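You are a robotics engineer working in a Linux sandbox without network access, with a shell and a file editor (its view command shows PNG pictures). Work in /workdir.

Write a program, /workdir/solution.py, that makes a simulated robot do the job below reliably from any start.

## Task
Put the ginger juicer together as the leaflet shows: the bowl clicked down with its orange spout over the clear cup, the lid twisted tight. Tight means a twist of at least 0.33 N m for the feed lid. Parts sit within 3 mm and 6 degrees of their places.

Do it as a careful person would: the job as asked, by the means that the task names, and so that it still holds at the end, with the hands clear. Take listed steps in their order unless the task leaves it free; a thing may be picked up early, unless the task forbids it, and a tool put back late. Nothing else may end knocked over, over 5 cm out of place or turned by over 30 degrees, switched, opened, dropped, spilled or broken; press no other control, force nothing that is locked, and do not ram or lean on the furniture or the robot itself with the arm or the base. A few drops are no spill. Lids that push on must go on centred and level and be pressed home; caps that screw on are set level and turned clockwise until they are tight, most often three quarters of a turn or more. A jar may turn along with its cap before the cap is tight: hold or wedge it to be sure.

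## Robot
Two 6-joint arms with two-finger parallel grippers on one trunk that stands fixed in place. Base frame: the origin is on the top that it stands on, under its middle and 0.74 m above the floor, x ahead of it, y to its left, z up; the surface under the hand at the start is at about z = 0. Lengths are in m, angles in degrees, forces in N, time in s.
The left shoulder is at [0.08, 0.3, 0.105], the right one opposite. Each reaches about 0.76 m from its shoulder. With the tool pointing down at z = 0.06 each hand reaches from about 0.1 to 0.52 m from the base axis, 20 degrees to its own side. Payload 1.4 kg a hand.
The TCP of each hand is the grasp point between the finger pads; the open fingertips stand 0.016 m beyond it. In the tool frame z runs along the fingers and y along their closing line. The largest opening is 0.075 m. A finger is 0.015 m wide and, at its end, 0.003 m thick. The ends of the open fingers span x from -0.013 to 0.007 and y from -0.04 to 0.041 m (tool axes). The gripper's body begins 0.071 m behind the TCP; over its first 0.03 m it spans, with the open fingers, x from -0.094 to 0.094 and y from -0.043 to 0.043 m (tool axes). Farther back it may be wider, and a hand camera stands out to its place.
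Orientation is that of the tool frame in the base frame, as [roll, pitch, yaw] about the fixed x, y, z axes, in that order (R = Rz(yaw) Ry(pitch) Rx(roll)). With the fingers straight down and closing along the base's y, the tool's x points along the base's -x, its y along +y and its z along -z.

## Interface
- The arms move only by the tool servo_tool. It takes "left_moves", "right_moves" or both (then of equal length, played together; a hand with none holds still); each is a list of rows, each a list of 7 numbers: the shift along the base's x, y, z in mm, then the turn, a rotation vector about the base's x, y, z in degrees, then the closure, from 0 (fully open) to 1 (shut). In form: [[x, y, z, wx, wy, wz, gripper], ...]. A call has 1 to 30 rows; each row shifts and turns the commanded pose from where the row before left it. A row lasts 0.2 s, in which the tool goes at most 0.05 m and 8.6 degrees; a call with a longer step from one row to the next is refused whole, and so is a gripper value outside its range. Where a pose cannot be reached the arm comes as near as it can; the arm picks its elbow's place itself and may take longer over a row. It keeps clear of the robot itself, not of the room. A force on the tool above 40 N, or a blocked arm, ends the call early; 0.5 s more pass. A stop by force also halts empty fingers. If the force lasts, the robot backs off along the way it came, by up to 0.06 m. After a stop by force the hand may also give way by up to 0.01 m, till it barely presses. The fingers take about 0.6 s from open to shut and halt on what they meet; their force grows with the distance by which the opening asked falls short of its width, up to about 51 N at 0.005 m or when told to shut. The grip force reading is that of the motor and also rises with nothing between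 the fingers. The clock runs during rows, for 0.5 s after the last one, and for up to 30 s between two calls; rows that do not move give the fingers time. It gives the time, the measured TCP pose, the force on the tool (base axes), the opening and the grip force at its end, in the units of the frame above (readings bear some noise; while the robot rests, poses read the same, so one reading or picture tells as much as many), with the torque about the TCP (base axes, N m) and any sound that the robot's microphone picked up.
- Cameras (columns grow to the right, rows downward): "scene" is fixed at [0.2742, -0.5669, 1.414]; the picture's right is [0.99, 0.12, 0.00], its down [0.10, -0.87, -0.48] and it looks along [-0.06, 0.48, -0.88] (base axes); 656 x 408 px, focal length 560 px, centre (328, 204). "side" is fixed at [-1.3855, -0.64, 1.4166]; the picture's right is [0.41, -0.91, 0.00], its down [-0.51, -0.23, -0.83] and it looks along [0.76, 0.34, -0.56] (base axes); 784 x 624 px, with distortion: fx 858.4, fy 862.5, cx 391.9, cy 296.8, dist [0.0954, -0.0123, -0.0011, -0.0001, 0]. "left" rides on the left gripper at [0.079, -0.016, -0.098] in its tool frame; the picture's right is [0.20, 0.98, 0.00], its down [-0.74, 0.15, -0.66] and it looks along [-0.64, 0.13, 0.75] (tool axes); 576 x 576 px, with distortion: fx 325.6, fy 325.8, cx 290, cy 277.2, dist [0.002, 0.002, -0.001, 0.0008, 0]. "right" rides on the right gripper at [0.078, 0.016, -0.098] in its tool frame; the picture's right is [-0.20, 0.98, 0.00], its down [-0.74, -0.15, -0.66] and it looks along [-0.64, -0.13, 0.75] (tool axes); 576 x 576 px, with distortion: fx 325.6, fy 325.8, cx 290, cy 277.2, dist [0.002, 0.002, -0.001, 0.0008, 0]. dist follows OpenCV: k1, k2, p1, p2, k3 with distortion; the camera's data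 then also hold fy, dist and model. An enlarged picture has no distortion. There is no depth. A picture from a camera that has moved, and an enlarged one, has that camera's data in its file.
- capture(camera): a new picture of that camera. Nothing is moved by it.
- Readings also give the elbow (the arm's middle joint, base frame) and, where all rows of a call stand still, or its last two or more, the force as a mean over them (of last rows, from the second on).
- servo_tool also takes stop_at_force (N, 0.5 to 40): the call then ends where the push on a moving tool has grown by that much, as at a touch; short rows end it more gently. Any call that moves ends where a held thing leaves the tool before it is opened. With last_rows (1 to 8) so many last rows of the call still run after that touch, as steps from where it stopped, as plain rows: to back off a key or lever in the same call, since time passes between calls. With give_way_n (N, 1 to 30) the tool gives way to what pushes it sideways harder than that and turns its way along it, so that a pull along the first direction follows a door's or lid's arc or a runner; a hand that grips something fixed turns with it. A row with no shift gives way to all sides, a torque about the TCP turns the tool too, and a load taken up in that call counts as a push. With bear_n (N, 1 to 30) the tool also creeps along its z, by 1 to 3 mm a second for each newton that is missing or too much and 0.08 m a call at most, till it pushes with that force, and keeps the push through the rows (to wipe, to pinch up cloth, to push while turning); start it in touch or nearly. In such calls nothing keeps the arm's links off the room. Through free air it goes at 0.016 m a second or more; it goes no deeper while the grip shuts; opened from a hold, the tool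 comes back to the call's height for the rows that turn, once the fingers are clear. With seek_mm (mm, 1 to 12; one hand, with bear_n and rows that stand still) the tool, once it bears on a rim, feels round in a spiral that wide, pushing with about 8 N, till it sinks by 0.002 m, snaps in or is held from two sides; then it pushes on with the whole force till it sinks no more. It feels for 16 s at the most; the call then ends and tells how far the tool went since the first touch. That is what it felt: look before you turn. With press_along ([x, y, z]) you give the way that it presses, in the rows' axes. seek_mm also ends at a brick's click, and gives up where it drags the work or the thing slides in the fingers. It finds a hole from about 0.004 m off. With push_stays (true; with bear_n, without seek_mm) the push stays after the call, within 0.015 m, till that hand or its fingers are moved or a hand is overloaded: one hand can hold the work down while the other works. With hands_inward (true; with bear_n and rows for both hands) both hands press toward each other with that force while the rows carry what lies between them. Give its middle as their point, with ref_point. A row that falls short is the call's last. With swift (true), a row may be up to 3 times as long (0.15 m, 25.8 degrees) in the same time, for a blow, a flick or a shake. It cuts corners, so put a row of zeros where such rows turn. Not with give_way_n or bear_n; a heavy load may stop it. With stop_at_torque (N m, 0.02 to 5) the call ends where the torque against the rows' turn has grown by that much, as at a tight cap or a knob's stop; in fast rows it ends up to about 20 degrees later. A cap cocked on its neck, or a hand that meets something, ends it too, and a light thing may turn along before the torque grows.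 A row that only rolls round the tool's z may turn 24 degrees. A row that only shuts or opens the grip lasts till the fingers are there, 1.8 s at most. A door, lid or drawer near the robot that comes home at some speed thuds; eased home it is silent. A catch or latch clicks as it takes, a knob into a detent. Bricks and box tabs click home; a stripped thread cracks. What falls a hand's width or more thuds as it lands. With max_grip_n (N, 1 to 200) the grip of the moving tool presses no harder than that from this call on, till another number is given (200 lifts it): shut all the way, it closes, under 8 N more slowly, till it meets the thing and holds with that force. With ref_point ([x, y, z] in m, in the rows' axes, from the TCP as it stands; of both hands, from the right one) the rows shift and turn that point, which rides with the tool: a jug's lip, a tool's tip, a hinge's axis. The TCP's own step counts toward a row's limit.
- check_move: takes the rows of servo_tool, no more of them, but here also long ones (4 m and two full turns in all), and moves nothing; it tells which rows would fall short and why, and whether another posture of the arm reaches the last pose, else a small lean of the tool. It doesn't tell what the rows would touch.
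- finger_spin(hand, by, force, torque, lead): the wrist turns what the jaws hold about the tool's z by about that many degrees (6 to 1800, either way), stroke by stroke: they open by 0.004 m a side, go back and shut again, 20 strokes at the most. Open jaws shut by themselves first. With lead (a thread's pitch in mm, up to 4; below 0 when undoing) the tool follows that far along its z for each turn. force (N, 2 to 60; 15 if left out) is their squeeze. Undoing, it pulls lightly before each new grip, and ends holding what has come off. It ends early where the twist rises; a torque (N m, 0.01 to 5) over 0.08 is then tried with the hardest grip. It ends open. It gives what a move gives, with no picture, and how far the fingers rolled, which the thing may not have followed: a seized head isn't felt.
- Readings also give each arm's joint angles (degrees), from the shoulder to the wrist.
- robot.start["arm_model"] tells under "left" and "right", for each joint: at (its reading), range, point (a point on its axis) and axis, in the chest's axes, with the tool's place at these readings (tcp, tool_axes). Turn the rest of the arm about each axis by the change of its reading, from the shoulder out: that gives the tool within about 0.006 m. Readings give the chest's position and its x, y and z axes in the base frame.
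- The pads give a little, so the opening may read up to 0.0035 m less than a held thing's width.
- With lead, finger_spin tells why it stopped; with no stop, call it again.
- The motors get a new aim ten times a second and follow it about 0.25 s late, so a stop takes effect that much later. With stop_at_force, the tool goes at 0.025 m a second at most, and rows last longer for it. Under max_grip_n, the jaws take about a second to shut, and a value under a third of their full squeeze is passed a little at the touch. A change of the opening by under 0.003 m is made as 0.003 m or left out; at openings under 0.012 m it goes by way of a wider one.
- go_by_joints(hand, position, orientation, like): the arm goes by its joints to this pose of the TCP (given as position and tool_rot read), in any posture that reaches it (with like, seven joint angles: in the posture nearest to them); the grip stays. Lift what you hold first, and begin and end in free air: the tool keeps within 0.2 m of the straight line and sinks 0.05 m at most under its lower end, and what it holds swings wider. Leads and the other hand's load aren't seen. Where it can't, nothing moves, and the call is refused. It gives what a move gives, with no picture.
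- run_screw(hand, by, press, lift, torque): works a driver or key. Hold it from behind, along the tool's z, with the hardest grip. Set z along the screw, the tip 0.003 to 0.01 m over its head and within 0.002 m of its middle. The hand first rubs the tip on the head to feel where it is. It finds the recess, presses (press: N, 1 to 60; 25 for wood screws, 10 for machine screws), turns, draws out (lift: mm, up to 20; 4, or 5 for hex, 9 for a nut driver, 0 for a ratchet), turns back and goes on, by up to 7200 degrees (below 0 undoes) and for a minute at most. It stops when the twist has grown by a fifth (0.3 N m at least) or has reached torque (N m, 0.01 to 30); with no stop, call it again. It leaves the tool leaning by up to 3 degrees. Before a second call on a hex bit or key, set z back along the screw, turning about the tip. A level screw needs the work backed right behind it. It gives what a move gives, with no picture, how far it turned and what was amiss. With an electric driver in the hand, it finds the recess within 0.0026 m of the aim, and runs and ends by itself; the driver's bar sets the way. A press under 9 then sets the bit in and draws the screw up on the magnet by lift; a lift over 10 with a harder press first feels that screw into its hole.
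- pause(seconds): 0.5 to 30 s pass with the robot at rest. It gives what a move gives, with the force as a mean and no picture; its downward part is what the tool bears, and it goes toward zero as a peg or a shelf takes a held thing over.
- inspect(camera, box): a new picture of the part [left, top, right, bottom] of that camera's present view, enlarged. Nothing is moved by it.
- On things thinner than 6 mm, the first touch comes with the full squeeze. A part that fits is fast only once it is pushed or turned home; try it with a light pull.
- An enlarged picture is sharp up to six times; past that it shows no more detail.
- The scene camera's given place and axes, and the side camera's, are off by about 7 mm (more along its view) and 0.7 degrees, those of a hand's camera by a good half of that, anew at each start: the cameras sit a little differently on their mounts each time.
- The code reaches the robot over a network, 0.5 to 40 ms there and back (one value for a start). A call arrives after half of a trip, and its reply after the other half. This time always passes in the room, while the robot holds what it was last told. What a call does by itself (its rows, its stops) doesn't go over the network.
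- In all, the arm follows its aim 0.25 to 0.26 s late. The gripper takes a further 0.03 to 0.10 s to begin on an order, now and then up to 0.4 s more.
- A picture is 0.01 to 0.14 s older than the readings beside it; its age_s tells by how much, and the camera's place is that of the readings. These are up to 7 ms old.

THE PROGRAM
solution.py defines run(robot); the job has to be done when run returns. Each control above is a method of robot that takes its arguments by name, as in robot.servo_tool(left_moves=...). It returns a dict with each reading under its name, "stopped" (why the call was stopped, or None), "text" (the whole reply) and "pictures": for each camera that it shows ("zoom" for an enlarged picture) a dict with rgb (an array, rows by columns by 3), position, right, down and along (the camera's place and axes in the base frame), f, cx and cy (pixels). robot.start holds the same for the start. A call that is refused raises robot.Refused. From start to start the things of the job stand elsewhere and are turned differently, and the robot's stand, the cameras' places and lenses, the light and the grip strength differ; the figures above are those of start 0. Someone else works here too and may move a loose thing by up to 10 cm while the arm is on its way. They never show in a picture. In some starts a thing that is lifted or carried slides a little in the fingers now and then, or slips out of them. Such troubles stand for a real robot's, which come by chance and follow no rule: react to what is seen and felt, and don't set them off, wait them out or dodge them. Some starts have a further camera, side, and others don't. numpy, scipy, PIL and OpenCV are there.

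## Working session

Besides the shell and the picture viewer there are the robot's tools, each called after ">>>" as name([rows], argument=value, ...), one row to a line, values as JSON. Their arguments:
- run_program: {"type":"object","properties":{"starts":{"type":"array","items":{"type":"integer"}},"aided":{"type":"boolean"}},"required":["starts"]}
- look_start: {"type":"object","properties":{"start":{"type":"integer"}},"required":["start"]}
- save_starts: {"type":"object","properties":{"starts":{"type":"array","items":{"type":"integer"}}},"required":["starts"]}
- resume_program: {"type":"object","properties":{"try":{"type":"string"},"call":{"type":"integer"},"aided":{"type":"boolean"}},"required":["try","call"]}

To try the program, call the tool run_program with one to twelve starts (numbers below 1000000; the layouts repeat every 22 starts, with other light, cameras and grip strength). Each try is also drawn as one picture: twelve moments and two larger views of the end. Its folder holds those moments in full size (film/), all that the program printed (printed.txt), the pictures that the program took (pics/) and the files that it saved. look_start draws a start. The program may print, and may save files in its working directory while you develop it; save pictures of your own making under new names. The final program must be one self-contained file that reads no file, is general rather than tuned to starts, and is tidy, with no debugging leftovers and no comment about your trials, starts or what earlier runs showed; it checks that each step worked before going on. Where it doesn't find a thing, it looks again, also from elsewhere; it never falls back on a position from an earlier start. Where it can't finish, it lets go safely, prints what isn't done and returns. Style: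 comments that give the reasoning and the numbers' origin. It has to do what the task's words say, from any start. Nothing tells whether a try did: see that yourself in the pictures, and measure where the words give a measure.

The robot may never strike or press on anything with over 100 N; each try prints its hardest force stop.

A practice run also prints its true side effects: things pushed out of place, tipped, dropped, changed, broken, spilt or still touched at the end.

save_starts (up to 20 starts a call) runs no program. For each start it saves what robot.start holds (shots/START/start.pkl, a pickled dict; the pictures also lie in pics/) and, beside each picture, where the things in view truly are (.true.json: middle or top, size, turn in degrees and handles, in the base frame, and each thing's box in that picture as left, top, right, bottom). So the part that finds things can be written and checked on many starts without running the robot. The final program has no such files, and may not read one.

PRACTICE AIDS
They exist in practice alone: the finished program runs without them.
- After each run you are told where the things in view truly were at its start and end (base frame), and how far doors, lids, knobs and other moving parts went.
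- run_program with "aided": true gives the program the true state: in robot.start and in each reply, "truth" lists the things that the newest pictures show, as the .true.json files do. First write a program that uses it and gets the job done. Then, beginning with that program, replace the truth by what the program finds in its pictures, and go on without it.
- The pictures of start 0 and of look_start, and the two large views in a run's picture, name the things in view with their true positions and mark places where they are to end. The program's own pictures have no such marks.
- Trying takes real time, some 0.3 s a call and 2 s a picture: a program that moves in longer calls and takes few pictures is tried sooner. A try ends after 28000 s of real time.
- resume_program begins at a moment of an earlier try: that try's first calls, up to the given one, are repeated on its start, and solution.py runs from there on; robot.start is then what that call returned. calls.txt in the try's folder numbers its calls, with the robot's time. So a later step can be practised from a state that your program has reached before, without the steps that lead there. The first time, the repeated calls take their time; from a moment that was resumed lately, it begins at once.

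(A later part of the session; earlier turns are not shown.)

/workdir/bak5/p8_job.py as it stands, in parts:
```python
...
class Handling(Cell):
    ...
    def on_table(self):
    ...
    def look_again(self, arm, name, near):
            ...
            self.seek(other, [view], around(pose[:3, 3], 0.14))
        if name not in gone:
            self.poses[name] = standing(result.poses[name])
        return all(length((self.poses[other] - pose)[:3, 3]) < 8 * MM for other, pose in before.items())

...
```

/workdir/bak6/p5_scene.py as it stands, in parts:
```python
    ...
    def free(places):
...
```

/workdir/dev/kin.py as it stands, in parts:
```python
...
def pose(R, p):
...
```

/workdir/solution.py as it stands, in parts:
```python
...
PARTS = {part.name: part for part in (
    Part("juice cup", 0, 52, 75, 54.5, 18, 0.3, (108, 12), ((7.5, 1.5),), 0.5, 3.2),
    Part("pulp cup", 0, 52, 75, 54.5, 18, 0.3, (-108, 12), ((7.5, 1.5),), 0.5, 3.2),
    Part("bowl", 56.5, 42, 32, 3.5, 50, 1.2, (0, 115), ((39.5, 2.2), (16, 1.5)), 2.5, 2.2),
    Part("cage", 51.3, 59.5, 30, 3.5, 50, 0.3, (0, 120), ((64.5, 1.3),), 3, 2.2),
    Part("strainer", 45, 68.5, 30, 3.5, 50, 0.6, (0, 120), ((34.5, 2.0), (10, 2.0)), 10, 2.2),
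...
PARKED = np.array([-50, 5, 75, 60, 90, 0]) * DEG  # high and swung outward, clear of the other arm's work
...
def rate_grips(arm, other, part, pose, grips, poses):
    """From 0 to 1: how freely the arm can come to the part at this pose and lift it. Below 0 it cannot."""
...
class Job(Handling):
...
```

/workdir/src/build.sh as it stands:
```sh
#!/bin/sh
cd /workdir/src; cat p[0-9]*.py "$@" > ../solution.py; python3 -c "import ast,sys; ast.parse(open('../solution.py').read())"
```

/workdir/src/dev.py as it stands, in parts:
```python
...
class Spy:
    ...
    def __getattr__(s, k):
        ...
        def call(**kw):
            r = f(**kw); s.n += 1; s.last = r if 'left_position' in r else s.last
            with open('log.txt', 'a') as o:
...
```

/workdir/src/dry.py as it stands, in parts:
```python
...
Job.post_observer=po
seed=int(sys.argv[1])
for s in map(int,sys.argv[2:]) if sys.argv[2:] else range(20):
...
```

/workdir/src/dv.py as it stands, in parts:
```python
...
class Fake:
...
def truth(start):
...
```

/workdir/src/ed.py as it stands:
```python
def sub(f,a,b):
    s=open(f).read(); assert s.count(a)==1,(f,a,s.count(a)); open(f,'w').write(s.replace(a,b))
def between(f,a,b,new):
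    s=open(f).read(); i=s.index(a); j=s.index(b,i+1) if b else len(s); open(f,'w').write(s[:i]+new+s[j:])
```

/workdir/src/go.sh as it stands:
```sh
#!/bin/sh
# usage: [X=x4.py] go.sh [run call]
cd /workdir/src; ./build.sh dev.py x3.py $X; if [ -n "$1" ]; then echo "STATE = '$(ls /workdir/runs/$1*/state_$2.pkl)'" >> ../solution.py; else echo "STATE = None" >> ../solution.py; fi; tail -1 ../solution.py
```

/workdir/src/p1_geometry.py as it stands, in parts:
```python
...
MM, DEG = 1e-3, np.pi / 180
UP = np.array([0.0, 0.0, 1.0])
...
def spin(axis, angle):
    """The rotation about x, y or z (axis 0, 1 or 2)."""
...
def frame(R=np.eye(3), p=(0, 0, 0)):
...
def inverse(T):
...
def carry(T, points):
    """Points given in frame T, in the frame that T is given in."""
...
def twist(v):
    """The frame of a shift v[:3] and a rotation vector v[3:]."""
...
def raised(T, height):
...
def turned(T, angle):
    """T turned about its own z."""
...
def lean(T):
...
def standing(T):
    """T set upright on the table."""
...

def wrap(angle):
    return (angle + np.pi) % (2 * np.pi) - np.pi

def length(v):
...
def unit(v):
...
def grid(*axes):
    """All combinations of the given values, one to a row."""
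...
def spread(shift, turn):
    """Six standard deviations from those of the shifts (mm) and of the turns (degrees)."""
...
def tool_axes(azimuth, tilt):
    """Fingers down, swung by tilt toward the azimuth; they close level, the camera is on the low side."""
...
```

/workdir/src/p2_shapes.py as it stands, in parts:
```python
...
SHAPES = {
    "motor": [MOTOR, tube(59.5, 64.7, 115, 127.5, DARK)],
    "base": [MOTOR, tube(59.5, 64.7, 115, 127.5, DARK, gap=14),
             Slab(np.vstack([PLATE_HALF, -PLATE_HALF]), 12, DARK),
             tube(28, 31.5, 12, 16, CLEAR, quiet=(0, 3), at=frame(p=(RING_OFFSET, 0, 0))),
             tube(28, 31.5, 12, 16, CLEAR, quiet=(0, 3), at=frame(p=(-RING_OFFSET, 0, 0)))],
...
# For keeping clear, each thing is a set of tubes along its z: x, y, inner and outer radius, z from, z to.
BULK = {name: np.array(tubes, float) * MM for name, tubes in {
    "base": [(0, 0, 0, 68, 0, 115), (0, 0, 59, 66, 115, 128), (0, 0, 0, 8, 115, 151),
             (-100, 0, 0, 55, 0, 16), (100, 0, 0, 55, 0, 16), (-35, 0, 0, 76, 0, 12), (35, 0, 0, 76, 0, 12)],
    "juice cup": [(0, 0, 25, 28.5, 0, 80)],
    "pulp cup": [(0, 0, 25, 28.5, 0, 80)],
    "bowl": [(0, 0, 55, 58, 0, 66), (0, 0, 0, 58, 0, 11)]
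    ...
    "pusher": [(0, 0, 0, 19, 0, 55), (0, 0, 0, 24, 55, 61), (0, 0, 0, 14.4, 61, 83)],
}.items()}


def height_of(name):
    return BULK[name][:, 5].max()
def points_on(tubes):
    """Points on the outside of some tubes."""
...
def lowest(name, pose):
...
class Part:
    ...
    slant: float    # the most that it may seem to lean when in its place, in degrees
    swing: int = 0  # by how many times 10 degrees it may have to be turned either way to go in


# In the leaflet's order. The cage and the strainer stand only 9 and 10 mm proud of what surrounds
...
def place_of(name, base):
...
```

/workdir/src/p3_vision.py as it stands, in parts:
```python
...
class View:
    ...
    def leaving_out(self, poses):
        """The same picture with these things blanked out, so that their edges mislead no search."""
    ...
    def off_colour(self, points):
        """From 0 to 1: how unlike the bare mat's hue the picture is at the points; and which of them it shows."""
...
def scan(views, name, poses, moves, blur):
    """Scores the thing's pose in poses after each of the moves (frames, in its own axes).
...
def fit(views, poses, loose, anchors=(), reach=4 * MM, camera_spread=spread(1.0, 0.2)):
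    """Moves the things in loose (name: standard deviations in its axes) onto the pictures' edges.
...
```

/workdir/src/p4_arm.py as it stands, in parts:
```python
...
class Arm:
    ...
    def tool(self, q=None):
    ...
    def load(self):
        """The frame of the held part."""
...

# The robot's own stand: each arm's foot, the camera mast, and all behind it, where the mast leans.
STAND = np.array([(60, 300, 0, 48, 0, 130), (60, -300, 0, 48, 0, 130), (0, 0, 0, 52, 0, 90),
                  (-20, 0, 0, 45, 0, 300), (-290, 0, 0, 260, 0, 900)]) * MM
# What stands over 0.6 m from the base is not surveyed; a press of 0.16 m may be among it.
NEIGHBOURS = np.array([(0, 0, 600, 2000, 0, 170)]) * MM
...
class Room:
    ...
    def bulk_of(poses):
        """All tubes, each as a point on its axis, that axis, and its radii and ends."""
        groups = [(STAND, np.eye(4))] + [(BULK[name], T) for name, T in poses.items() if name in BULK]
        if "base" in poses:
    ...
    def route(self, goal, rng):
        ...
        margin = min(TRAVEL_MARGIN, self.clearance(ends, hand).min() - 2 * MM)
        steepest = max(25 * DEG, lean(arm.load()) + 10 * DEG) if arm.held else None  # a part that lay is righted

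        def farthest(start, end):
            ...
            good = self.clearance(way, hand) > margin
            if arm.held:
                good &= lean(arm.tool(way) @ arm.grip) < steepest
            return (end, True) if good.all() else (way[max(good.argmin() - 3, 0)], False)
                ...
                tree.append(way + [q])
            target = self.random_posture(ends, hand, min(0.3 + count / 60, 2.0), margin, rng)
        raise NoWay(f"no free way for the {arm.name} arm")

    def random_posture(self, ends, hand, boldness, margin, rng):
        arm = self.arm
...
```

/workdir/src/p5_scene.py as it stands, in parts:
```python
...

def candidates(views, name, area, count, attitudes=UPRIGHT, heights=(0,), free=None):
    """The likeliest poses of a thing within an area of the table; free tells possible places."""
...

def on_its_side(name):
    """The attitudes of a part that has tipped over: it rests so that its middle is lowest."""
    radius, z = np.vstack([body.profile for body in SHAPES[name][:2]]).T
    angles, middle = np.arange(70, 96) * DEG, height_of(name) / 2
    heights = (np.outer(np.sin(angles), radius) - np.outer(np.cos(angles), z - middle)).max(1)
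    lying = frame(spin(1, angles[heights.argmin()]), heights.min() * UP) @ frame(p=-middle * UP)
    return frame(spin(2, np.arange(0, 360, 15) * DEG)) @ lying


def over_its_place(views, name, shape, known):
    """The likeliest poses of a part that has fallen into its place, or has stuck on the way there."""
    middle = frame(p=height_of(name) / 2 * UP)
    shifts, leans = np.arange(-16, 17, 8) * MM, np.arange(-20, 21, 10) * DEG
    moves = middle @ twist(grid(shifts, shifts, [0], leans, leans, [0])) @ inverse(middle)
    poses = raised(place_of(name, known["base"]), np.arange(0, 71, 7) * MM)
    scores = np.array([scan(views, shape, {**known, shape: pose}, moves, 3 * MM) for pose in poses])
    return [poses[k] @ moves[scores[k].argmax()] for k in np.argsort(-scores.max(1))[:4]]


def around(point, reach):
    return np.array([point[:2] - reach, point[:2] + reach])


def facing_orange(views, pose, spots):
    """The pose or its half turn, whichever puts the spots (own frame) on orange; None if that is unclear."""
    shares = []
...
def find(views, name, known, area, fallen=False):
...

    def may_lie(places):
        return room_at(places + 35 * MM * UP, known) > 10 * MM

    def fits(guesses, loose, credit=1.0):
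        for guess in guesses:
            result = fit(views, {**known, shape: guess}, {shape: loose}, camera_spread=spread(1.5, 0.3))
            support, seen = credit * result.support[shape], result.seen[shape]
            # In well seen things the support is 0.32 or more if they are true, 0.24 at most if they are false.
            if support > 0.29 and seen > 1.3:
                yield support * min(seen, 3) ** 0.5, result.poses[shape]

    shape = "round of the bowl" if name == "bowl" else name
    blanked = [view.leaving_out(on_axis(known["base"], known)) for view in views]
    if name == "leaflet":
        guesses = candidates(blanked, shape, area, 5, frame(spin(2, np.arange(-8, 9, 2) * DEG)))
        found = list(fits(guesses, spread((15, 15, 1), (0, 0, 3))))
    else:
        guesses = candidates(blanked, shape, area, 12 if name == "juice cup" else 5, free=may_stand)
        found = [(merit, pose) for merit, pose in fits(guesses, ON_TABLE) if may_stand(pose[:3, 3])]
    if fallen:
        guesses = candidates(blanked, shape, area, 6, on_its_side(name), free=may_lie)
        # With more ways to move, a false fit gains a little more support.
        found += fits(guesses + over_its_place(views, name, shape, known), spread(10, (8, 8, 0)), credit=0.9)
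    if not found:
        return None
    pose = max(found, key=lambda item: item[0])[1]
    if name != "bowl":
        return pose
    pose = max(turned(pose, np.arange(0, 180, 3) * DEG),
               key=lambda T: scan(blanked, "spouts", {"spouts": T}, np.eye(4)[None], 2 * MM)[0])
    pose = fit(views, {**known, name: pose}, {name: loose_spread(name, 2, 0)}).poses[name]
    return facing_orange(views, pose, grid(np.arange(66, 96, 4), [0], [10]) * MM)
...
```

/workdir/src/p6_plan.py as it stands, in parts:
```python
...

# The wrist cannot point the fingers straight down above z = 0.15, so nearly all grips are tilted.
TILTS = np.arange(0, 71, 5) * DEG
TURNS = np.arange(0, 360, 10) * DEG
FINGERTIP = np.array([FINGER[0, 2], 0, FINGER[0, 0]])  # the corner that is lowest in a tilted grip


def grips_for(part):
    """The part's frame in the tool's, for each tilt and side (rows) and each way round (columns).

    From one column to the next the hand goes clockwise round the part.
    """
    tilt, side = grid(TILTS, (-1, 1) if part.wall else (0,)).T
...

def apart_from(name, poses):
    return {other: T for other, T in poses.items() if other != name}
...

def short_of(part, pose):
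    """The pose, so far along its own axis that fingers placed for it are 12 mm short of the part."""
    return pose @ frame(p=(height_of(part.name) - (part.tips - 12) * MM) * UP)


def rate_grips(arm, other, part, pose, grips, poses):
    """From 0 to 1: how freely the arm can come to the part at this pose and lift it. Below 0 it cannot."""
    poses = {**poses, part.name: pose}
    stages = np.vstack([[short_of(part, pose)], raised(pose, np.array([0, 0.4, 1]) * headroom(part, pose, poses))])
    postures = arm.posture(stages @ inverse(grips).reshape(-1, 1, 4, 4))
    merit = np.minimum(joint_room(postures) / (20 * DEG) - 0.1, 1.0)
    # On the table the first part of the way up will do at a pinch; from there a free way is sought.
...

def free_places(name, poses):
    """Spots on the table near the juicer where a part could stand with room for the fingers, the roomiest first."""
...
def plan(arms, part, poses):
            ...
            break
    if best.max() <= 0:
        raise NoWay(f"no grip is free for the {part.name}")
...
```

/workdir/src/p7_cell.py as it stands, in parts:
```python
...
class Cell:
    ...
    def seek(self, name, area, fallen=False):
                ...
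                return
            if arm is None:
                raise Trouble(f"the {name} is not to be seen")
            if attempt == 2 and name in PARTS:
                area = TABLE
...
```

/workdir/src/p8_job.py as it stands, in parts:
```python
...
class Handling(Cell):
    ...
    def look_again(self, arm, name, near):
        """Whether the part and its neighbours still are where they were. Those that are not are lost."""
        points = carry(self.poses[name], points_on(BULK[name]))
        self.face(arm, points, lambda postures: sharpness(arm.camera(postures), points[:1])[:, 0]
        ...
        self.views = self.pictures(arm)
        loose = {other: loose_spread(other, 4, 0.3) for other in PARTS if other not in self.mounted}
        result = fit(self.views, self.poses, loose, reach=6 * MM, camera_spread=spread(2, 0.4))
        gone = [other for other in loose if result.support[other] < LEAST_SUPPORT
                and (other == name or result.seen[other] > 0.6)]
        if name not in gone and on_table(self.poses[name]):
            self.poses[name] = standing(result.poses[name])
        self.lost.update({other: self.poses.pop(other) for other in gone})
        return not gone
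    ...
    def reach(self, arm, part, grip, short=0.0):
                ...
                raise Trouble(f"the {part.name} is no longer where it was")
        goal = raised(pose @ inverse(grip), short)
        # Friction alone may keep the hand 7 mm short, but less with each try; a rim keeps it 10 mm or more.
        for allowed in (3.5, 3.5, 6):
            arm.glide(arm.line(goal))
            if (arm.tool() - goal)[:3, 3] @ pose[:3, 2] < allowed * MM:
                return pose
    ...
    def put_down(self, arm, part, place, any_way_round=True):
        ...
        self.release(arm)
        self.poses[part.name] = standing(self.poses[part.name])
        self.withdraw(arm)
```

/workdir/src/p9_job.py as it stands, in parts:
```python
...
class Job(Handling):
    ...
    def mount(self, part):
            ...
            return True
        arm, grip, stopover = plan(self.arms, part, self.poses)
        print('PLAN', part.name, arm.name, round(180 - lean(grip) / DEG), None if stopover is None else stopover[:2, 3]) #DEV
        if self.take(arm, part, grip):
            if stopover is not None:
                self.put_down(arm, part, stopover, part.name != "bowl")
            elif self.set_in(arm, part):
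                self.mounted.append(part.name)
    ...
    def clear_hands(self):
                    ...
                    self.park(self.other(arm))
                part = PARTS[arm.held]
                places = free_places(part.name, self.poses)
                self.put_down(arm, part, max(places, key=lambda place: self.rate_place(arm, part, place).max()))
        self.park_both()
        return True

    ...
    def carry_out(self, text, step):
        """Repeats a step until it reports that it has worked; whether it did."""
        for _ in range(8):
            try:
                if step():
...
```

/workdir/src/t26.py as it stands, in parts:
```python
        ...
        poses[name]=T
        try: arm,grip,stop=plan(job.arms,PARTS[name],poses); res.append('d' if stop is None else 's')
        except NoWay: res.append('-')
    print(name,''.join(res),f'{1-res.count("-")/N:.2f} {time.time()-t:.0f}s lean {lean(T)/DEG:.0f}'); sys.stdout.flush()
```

```bash
cd /workdir/src; cat > /tmp/e.py <<'E'
from ed import *
# the stand becomes a BULK entry
between('p4_arm.py',"# The robot's own stand: each arm's foot","# What stands over 0.6 m","")
sub('p2_shapes.py','''BULK = {name: np.array(tubes, float) * MM for name, tubes in {
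''','''BULK = {name: np.array(tubes, float) * MM for name, tubes in {
    # The robot's own stand: each arm's foot on its plate, the camera mast, and all behind it, where the mast leans.
    "stand": [(60, y, 0, 48, 0, 130) for y in (-300, 300)] + [(58, y, 0, 42, 0, 12) for y in (-362, -238, 238, 362)]
             + [(0, 0, 0, 52, 0, 90), (-20, 0, 0, 45, 0, 300), (-290, 0, 0, 260, 0, 900)],
''')
sub('p2_shapes.py','''def height_of(name):''','''STAND = {"stand": np.eye(4)}


def height_of(name):''')
sub('p2_shapes.py','''}.items()}


STAND''','''}.items()}
STAND''')
sub('p4_arm.py','''groups = [(STAND, np.eye(4))] + [(BULK[name], T) for name, T in poses.items() if name in BULK]''','''groups = [(BULK[name], T) for name, T in {**STAND, **poses}.items() if name in BULK]''')
sub('p4_arm.py','''        steepest = max(25 * DEG, lean(arm.load()) + 10 * DEG) if arm.held else None  # a part that lay is righted
''','''        level = bool(arm.held) and lean(arm.tool(ends) @ arm.grip).max() < 20 * DEG  # what is upright stays so
''')
sub('p4_arm.py','''            if arm.held:
                good &= lean(arm.tool(way) @ arm.grip) < steepest''','''            if level:
                good &= lean(arm.tool(way) @ arm.grip) < 25 * DEG''')
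sub('p4_arm.py','self.random_posture(ends, hand, min','self.random_posture(ends, hand, level, min')
sub('p4_arm.py','def random_posture(self, ends, hand, boldness','def random_posture(self, ends, hand, level, boldness')
sub('p4_arm.py','''        if arm.held:
            part = arm.tool(q)''','''        if level:
            part = arm.tool(q)''')
sub('p1_geometry.py','''def wrap(angle):''','''def tipped(T):
    return lean(T) > 45 * DEG


def wrap(angle):''')
between('p5_scene.py','def candidates(','def on_its_side(','''def middle_of(name):
    return frame(p=height_of(name) / 2 * UP)


def candidates(views, name, area, count, attitudes=UPRIGHT, heights=(0,), free=None):
    """The likeliest poses of a thing within an area of the table, 20 mm or more apart; free tells possible places."""
    # Within a tile of 0.1 m the thing's outline hardly changes, so it is worked out once a tile.
    moves = frame(p=grid(*[np.arange(-0.05, 0.05, 4.8 * MM)] * 2, heights))
    tiles = np.ceil((area[1] - area[0]) / 0.1 - 1e-6).astype(int)
    found = []
    for steps in grid(*(np.arange(n) - (n - 1) / 2 for n in tiles)):
        tile = frame(p=[*(area.mean(0) + 0.1 * steps), 0])
        shifts = moves[free((tile @ moves)[:, :3, 3])] if free else moves
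        for attitude in attitudes if len(shifts) else ():
            scores = scan(views, name, {name: tile @ attitude}, inverse(attitude) @ shifts @ attitude, 3 * MM)
            found += [(scores[k], tile @ shifts[k], attitude) for k in np.argsort(-scores)[:60] if scores[k] > 0]
    kept = []
    for _, place, attitude in sorted(found, key=lambda item: -item[0]):
        if len(kept) < count and all(length((place - other)[:2, 3]) >= 20 * MM for other, _ in kept):
            kept.append((place, attitude))
    return [place @ attitude for place, attitude in kept]


''')
between('p5_scene.py','def on_its_side(','def around(','''def on_its_side(name):
    """The attitudes of a part that has tipped over: it rests so that its middle is lowest."""
    radius, z = np.vstack([body.profile for body in SHAPES[name][:2]]).T
    angles = np.arange(70, 96) * DEG
    heights = (np.outer(np.sin(angles), radius) - np.outer(np.cos(angles), z - height_of(name) / 2)).max(1)
    lying = frame(spin(1, angles[heights.argmin()]), heights.min() * UP) @ inverse(middle_of(name))
    return frame(spin(2, np.arange(0, 360, 15) * DEG)) @ lying


def end_for_end(name, pose):
    """The pose after half a turn about the plumb line through the part's middle."""
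    plumb = frame(p=(pose @ middle_of(name))[:3, 3])
    return turned(plumb, np.pi) @ inverse(plumb) @ pose


def over_its_place(views, name, shape, known):
    """The likeliest poses of a part that has fallen into its place, or has stuck on the way there."""
    shifts, leans = np.arange(-16, 17, 8) * MM, np.arange(-20, 21, 10) * DEG
    moves = middle_of(name) @ twist(grid(shifts, shifts, [0], leans, leans, [0])) @ inverse(middle_of(name))
    poses = raised(place_of(name, known["base"]), np.arange(0, 71, 7) * MM)
    scores = np.array([scan(views, shape, {**known, shape: pose}, moves, 3 * MM) for pose in poses])
    return [poses[k] @ moves[scores[k].argmax()] for k in np.argsort(-scores.max(1))[:4]]


''')
between('p5_scene.py','''    def may_lie(places):''','''    if not found:''','''    def may_lie(places):
        unlike, shown = np.sum([view.off_colour(places + 25 * MM * UP) for view in bare], axis=0)
        clear = (room_at(places + 35 * MM * UP, known) > 10 * MM) & (places[:, 0] < known["leaflet"][0, 3] - 20 * MM)
        return clear & (unlike > 0.3 * (shown + 0.5))

    def fits(views, guesses, loose, credit=1.0):
        for guess in guesses:
            result = fit(views, {**known, shape: guess}, {shape: loose}, camera_spread=spread(1.5, 0.3))
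            support, seen = credit * result.support[shape], result.seen[shape]
            # In well seen things the support is 0.32 or more if they are true, 0.24 at most if they are false.
            if support > 0.29 and seen > 1.3:
                yield support * min(seen, 3) ** 0.5, result.poses[shape]

    shape = "round of the bowl" if name == "bowl" else name
    blanked = [view.leaving_out(on_axis(known["base"], known)) for view in views]
    if name == "leaflet":
        guesses = candidates(blanked, shape, area, 5, frame(spin(2, np.arange(-8, 9, 2) * DEG)))
        found = list(fits(views, guesses, spread((15, 15, 1), (0, 0, 3))))
    else:
        guesses = candidates(blanked, shape, area, 12 if name == "juice cup" else 5, free=may_stand)
        found = [(merit, pose) for merit, pose in fits(views, guesses, ON_TABLE) if may_stand(pose[:3, 3])]
    if fallen:
        # With more ways to lie and to move, a false fit gains more support. So all known things
        # are blanked out, and only what differs from the mat in colour is looked into.
        bare = [view.leaving_out({**STAND, **known}) for view in views]
        upside_down = frame(spin(0, np.pi), height_of(name) * UP)
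        guesses = candidates(bare, shape, area, 6, [*on_its_side(name), upside_down], free=may_lie)
        guesses += [end_for_end(name, guess) for guess in guesses]
        found += fits(bare, guesses, spread(10, (8, 8, 0)), credit=0.9)
        found += fits(views, over_its_place(views, name, shape, known), spread(10, (8, 8, 0)), credit=0.9)
''')
sub('p7_cell.py','''            if arm is None:
                raise''','''            if arm is None:
                self.views = []  # it may have been moved between them, so the next search starts afresh
                raise''')
# planning
sub('p6_plan.py','''TILTS = np.arange(0, 71, 5) * DEG
''','')
sub('p6_plan.py','''# The wrist cannot point the fingers straight down above z = 0.15, so nearly all grips are tilted.
''','')
between('p6_plan.py','''    From one column to the next''','''def apart_from''','''    The wrist cannot point the fingers straight down above z = 0.15, so nearly all grips are
    tilted. From one column to the next the hand goes clockwise round the part.
    """
    tilt, side = grid(np.arange(0, part.tilt + 1, 5), (-1, 1) if part.wall else (0,)).T
    R = tool_axes(0, tilt * DEG)
    # The pads have to span the part's widest place: in a steep grip, the fingertip's corner goes 8 mm beyond it.
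    corner = np.c_[np.interp(tilt, (70, 90), (-2, 8)), side * part.wall, np.full(len(tilt), part.tips)] * MM
    return turned(inverse(frame(R, corner - R @ FINGERTIP))[:, None], TURNS)


''')
sub('p2_shapes.py','''    swing: int = 0  # by how many times 10 degrees it may have to be turned either way to go in
''','''    swing: int = 0  # by how many times 10 degrees it may have to be turned either way to go in
    tilt: int = 70  # by how many degrees at most the fingers are tilted from its axis
''')
between('p6_plan.py','def free_places(','''    if best.max() <= 0:''','''def free_places(name, poses, attitudes=UPRIGHT):
    """Poses on the table near the juicer where a part could rest with room for the fingers, the roomiest first."""
    places = grid(np.arange(0.12, 0.46, 0.02), poses["base"][1, 3] + np.arange(-0.34, 0.35, 0.02), [0])
    gaps = room_for(name, places, apart_from(name, poses))
    kept = []
    while not kept or gaps.max() > (50 if name == "bowl" else 20) * MM:  # the bowl's spouts stand out by 42 mm
        kept.append(places[gaps.argmax()])
        gaps[length(places - kept[-1]) < 0.06] = 0
    return (frame(p=kept)[:, None] @ attitudes).reshape(-1, 4, 4)


def plan(arms, part, poses):
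    """The arm, the grip and the stopover (or None) for getting a part to its place.

    Where no grip serves both ends, the part is set down on the way and taken anew. One that lies
    on its side may first have to be laid so that it points another way.
    """
    attitudes = UPRIGHT
    if tipped(poses[part.name]):
        part = replace(part, tilt=100)
        if part.name != "bowl":
            attitudes = np.vstack([UPRIGHT, on_its_side(part.name)[::2]])
    taking = rate_both(arms, part, poses[part.name], poses)
    setting = rate_both(arms, part, place_of(part.name, poses["base"]), poses)
    setting = within(setting, part.swing)
    best, stopover = carrying(part, taking, setting), None
    needed = best.max() + 0.2  # a stopover has to be worth its while
    for place in free_places(part.name, poses, attitudes) if 0 < taking.max() and best.max() < 0.3 else ():
        between = rate_both(arms, part, place, poses)
        for k in range(len(TURNS) if part.name == "bowl" else 1):
            first = carrying(part, taking, np.roll(between, k, -1))
            merit = min(first.max(), carrying(part, np.roll(between, k, -1), setting).max())
            if merit > needed:
                best, stopover, needed = first, turned(place, TURNS[k]), merit
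        if needed > 0.8:
            break
''')
sub('p8_job.py','''        self.poses[part.name] = standing(self.poses[part.name])
''','''        if not tipped(place):
            self.poses[part.name] = standing(self.poses[part.name])
''')
sub('p8_job.py','''        points = carry(self.poses[name], points_on(BULK[name]))''','''        points = carry(self.poses[name], points_on(BULK[name]))''')
E
PYTHONPATH=. python3 /tmp/e.py; ./build.sh; grep -n 'STAND\|TILTS' p*.py; kill -- -$(cat /tmp/bash_jobs.1000/2ea7cf06d078/pid) 2>/dev/null; sed -i "s/res.append('d' if stop is None else 's')/res.append('d' if stop is None else 'l' if tipped(stop) else 's')/; s/except NoWay: res.append('-')/except NoWay: res.append('-' if rate_both(job.arms,replace(PARTS[name],tilt=100),T,poses).max()>0 else 'x')/; s/1-res.count(\"-\")/1-(res.count(\"-\")+res.count(\"x\"))/; s/(res.count(\"-\")+res.count(\"x\"))\/N/(res.count(\"-\")+res.count(\"x\"))\/N/" t26.py; (timeout 550 python3 t26.py 12 'juice cup' auger > /tmp/o1 2>&1 &) ; timeout 550 python3 t26.py 12 pusher 'pulp cup' lid; cat /tmp/o1
```

```text
p2_shapes.py:159:STAND = {"stand": np.eye(4)}
p4_arm.py:198:        groups = [(BULK[name], T) for name, T in {**STAND, **poses}.items() if name in BULK]
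p5_scene.py:127:        bare = [view.leaving_out({**STAND, **known}) for view in views]
pusher xxdxdddlddlx 0.67 313s lean 85
juice cup xxsxxlxxxl-x 0.25 95s lean 88
auger x-lxlxxllxxd 0.42 317s lean 82
```

```bash
cd /workdir/src; cat > t29.py <<'E'
from dv import *
import solution as S
st=pickle.load(open('../shots/0/start.pkl','rb'))
job=Job(Fake(st))
for a in job.arms: a.q=PARKED.copy()
rng=np.random.default_rng(1); N=int(sys.argv[1])
def test(part,T,poses,flip,axial,tilts):
    best=0
    tilt=np.array(tilts,float); R=tool_axes(0,tilt*DEG)
    corner=np.c_[np.interp(tilt,(70,90),(-2,8)),0*tilt,np.full(len(tilt),part.tips)]*MM
    tools=frame(R,corner-R@FINGERTIP)
    if flip: tools=np.vstack([tools,turned(tools,np.pi)])
    grips=turned(inverse(tools)[:,None],TURNS)
    so=S.short_of
    if not axial: S.short_of=lambda part,pose: raised(pose,.045)
    m=max(rate_grips(a,o,part,T,grips,poses).max() for a,o in (job.arms,job.arms[::-1]))
    S.short_of=so
    return m
for name in sys.argv[2:]:
    res=[]
    while len(res)<N:
        poses=truth(rng.integers(20)); start=poses.pop(name)
        for n in PARTS:
            if n==name: break
            poses[n]=place_of(n,poses['base'])
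        u=rng.random(); p=(1-u)*start[:3,3]+u*place_of(name,poses['base'])[:3,3]+rng.normal(size=3)*.06; p[2]=0
        T=frame(p=p)@turned(on_its_side(name)[rng.integers(24)],rng.uniform(0,6.3))
        if room_at(carry(T,points_on(BULK[name])),poses).min()<2*MM or p[0]>.5: continue
        poses[name]=T; part=PARTS[name]; few={n:poses[n] for n in (name,'base')}
        res.append([test(part,T,ps,f,a,t) for ps in (poses,few) for f,a,t in ((0,1,range(50,101,10)),(0,0,range(50,101,10)),(0,0,range(50,131,10)),(1,0,range(50,131,10)))])
    print(name,(np.array(res)>0).mean(0))
E
python3 t29.py 40 'juice cup' 'pulp cup' pusher auger lid
```

```text
juice cup [0.325 0.675 0.75  0.9   0.6   0.775 0.925 0.95 ]
pulp cup [0.5   0.725 0.875 0.9   0.675 0.825 0.925 0.925]
pusher [0.75  0.875 0.925 1.    0.75  0.85  0.875 0.95 ]
auger [0.5   0.55  0.55  0.8   0.225 0.25  0.25  0.275]
lid [0.7   0.825 0.875 1.    0.55  0.7   0.75  0.8  ]
```

```bash
cd /workdir/src; cat > /tmp/e.py <<'E'
from ed import *
between('p6_plan.py','def short_of(','def rate_grips(','''def short_of(part, pose):
    """The pose, shifted so that fingers placed for it are 12 mm short of the part.

    They come along its axis, or from above where they are to span a part that lies on its side.
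    """
    if tipped(pose) and not part.wall:
        return raised(pose, BULK[part.name][:, 3].max() + 20 * MM)
    return pose @ frame(p=(height_of(part.name) - (part.tips - 12) * MM) * UP)


''')
sub('p6_plan.py','''        part = replace(part, tilt=100)
''','''        part = replace(part, tilt=130 if "cup" in part.name else 95)  # the others have a shoulder in the way
''')
sub('p8_job.py','''        goal = raised(pose @ inverse(grip), short)
''','''        goal, back = raised(pose @ inverse(grip), short), unit((short_of(part, pose) - pose)[:3, 3])
''')
sub('p8_job.py','''[:3, 3] @ pose[:3, 2] < allowed''','''[:3, 3] @ back < allowed''')
sub('p9_job.py','''        arm, grip, stopover = plan(self.arms, part, self.poses)
''','''        try:
            arm, grip, stopover = plan(self.arms, part, self.poses)
        except NoWay:
            self.lost[part.name], self.views = self.poses.pop(part.name), []  # it may have been mistaken
            raise
''')
between('p9_job.py','''                part = PARTS[arm.held]
''','''        self.park_both()
        return True''','''                self.put_aside(arm, PARTS[arm.held])
''')
open('p8_job.py','a').write('''
    def put_aside(self, arm, part):
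        """Sets the held part down where that is easiest: upright if its grip allows it, or else on its side."""
        for attitudes in (UPRIGHT, on_its_side(part.name)[::2]):
            places = free_places(part.name, self.poses, attitudes)
            merits = [self.rate_place(arm, part, place).max() for place in places]
            if max(merits) > 0:
                break
        self.put_down(arm, part, places[np.argmax(merits)])
''')
sub('p8_job.py','''        if name not in gone and on_table(self.poses[name]):
            self.poses[name] = standing(result.poses[name])
''','''        if name not in gone:
            self.poses[name] = standing(result.poses[name]) if on_table(self.poses[name]) else result.poses[name]
''')
sub('p8_job.py','''        loose = {other: loose_spread(other, 4, 0.3) for other in PARTS if other not in self.mounted}
''','''        loose = {other: loose_spread(other, 4, 0.3 if on_table(self.poses[other]) else 3)
                 for other in PARTS if other not in self.mounted}
''')
E
PYTHONPATH=. python3 /tmp/e.py; ./build.sh; sed -i 's/tilt=100/tilt=95/' t26.py; (timeout 570 python3 t26.py 12 'juice cup' auger > /tmp/o1 2>&1 &) ; timeout 570 python3 t26.py 12 'pulp cup' pusher; cat /tmp/o1
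```

```text
pulp cup llllldlldxll 0.92 418s lean 88
juice cup xxsllllxllsx 0.67 328s lean 88
```

```bash
cd /workdir/src; cat /tmp/o1; pkill -f t26.py; cat t21.py; (python3 dry.py 3 0 1 2 3 4 5 6 7 8 9 > /tmp/o1 2>&1 &) ; python3 dry.py 3 10 11 12 13 14 15 16 17 18 19 > /tmp/o2 2>&1; sleep 20; cut -c1-60 /tmp/o1 /tmp/o2
```

```text
juice cup xxsllllxllsx 0.67 328s lean 88
from dv import *
import resource
D=unpack(sys.argv[1]); T=true_poses(D); views=D['views']; known={'base':D['poses']['base']}
for name in ("leaflet", "lid", "cage", "strainer", "pulp cup", "bowl", "pusher", "auger", "juice cup"):
    t=time.time(); p=find(views,name,known,LEAFLET_AREA if name=='leaflet' else TABLE)
    print(name,round(time.time()-t,1),None if p is None else (p-T.get(name,p))[:2,3]/MM,resource.getrusage(0).ru_maxrss//1000)
    if p is not None: known[name]=p
0 LEFT [] 19s juic r d0.36 e23 a53 s1.0 | pulp l d0.33 e29 a
1 LEFT [] 21s juic r d0.32 e29 a85 s1.0 | pulp l d0.41 e35 a
2 LEFT [] 21s juic r d0.39 e42 a86 s1.0 | pulp l d0.35 e29 a
3 LEFT [] 17s juic r d0.39 e21 a101 s1.0 | pulp l d0.35 e38 
4 LEFT [] 28s juic r d0.36 e35 a84 s1.0 | pulp l d0.36 e35 a
     Trying to set the juice cup in its place: no free way f
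     Trying to set the juice cup in its place: no free way f
5 LEFT [] 16s juic r d0.33 e37 a103 s1.0 | pulp l d0.35 e24 
6 LEFT [] 17s juic r d0.33 e35 a92 s1.0 | pulp l d0.36 e30 a
7 LEFT [] 19s juic r d0.35 e23 a100 s1.0 | pulp l d0.38 e38 
8 LEFT [] 17s juic r d0.33 e28 a99 s1.0 | pulp l d0.34 e29 a
9 LEFT [] 20s juic r d0.37 e35 a91 s1.0 | pulp l d0.33 e31 a
10 LEFT [] 21s juic r d0.39 e36 a111 s1.0 | pulp l d0.41 e43
11 LEFT [] 18s juic r d0.34 e43 a102 s1.0 | pulp l d0.33 e31
12 LEFT [] 16s juic r d0.36 e35 a95 s1.0 | pulp l d0.38 e39 
13 LEFT [] 32s juic r d0.34 e33 a92 s1.0 | pulp l d0.39 e48 
14 LEFT [] 16s juic r d0.37 e36 a112 s1.0 | pulp l d0.34 e43
15 LEFT [] 15s juic r d0.37 e37 a106 s1.0 | pulp l d0.32 e33
16 LEFT [] 15s juic r d0.37 e36 a62 s1.0 | pulp l d0.33 e39 
17 LEFT [] 23s juic r d0.36 e26 a88 s1.0 | pulp l d0.32 e27 
18 LEFT [] 23s juic r d0.38 e40 a88 s1.0 | pulp l d0.36 e42 
19 LEFT [] 22s juic r d0.36 e27 a100 s1.0 | pulp l d0.35 e23
```

```bash
cd /workdir/src; grep -A3 '^4 ' /tmp/o1 | cut -c1-150; sed -e 's/^seed=int/_r=Room.route\ndef rr(s,goal,rng):\n    try: return _r(s,goal,rng)\n    except NoWay:\n        builtins.print("NOWAY",[sys._getframe(i).f_code.co_name for i in range(1,5)],s.arm.name,s.arm.held,s.arm.q\/DEG,goal\/DEG,s.arm.tool(np.array([s.arm.q,goal]))[:,:3,3],s.clearance(np.array([s.arm.q,goal]),s.arm.hand())); raise\nRoom.route=rr\nseed=int/' dry.py > dry2.py; python3 dry2.py 3 4 | cut -c1-400; python3 t21.py ../runs/038_start76/survey.pkl
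```

```text
4 LEFT [] 28s juic r d0.36 e35 a84 s1.0 | pulp l d0.36 e35 a85 s1.0 | bowl l d0.31 e9 a67 s1.0 | cage l d0.26 e25 a95 s1.0 | stra l d0.29 e21 a82 s1.0
     Trying to set the juice cup in its place: no free way for the left arm.
     Trying to set the juice cup in its place: no free way for the left arm.
5 LEFT [] 16s juic r d0.33 e37 a103 s1.0 | pulp l d0.35 e24 a89 s1.0 | bowl l d0.31 e8 a94 s1.0 | cage r d0.29 e18 a95 s1.0 | stra l d0.28 e15 a98 s1.
NOWAY ['travel', 'bring', 'put_down', 'mount'] left juice cup [-11.997 -35.949 118.919  84.228  99.789  36.973] [66.996 -2.354 86.988 80.488 91.023 -3.274] [[0.183 0.331 0.153]
 [0.181 0.063 0.199]] [0.015 0.018]
NOWAY ['travel', 'bring', 'put_down', 'put_aside'] left juice cup [-11.997 -35.949 118.919  84.228  99.789  36.973] [66.996 -2.354 86.988 80.488 91.023 -3.274] [[0.183 0.331 0.153]
 [0.181 0.063 0.199]] [0.015 0.018]
4 LEFT [] 34s juic r d0.36 e35 a84 s1.0 | pulp l d0.36 e35 a85 s1.0 | bowl l d0.31 e9 a67 s1.0 | cage l d0.26 e25 a95 s1.0 | stra l d0.29 e21 a82 s1.0 | auge l d0.26 e15 a103 s1.0 | lid l d0.30 e17 a88 s1.0 | lid r d0.27 e14 a87 s0.9 | push r d0.23 e4 a111 s1.0
     Trying to set the juice cup in its place: no free way for the left arm.
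     Trying to set the juice cup in its place: no free way for the left arm.
leaflet 20.8 [0. 0.] 278
lid 6.4 [-0.397 -0.649] 302
cage 6.9 [-0.181  0.142] 305
strainer 4.9 [-0.734 -1.68 ] 305
pulp cup 3.2 [ 1.349 -2.737] 305
bowl 7.6 [0.865 0.968] 308
pusher 4.0 [-0.833 -1.327] 308
auger 3.3 [ 0.626 -0.072] 308
juice cup 6.7 [-0.734 -0.443] 308
```

```bash
cd /workdir/src; cat > /tmp/e.py <<'E'
from ed import *
sub('p9_job.py','for _ in range(8):\n            try:','for _ in range(10):\n            try:')
sub('dev.py',"            r = f(**kw); s.n += 1;","            if time.process_time() > 1300: raise RuntimeError('dev time limit')\n            r = f(**kw); s.n += 1;")
E
PYTHONPATH=. python3 /tmp/e.py; ./go.sh; cp -r /workdir/src /workdir/bak7
```

```text
STATE = None
```

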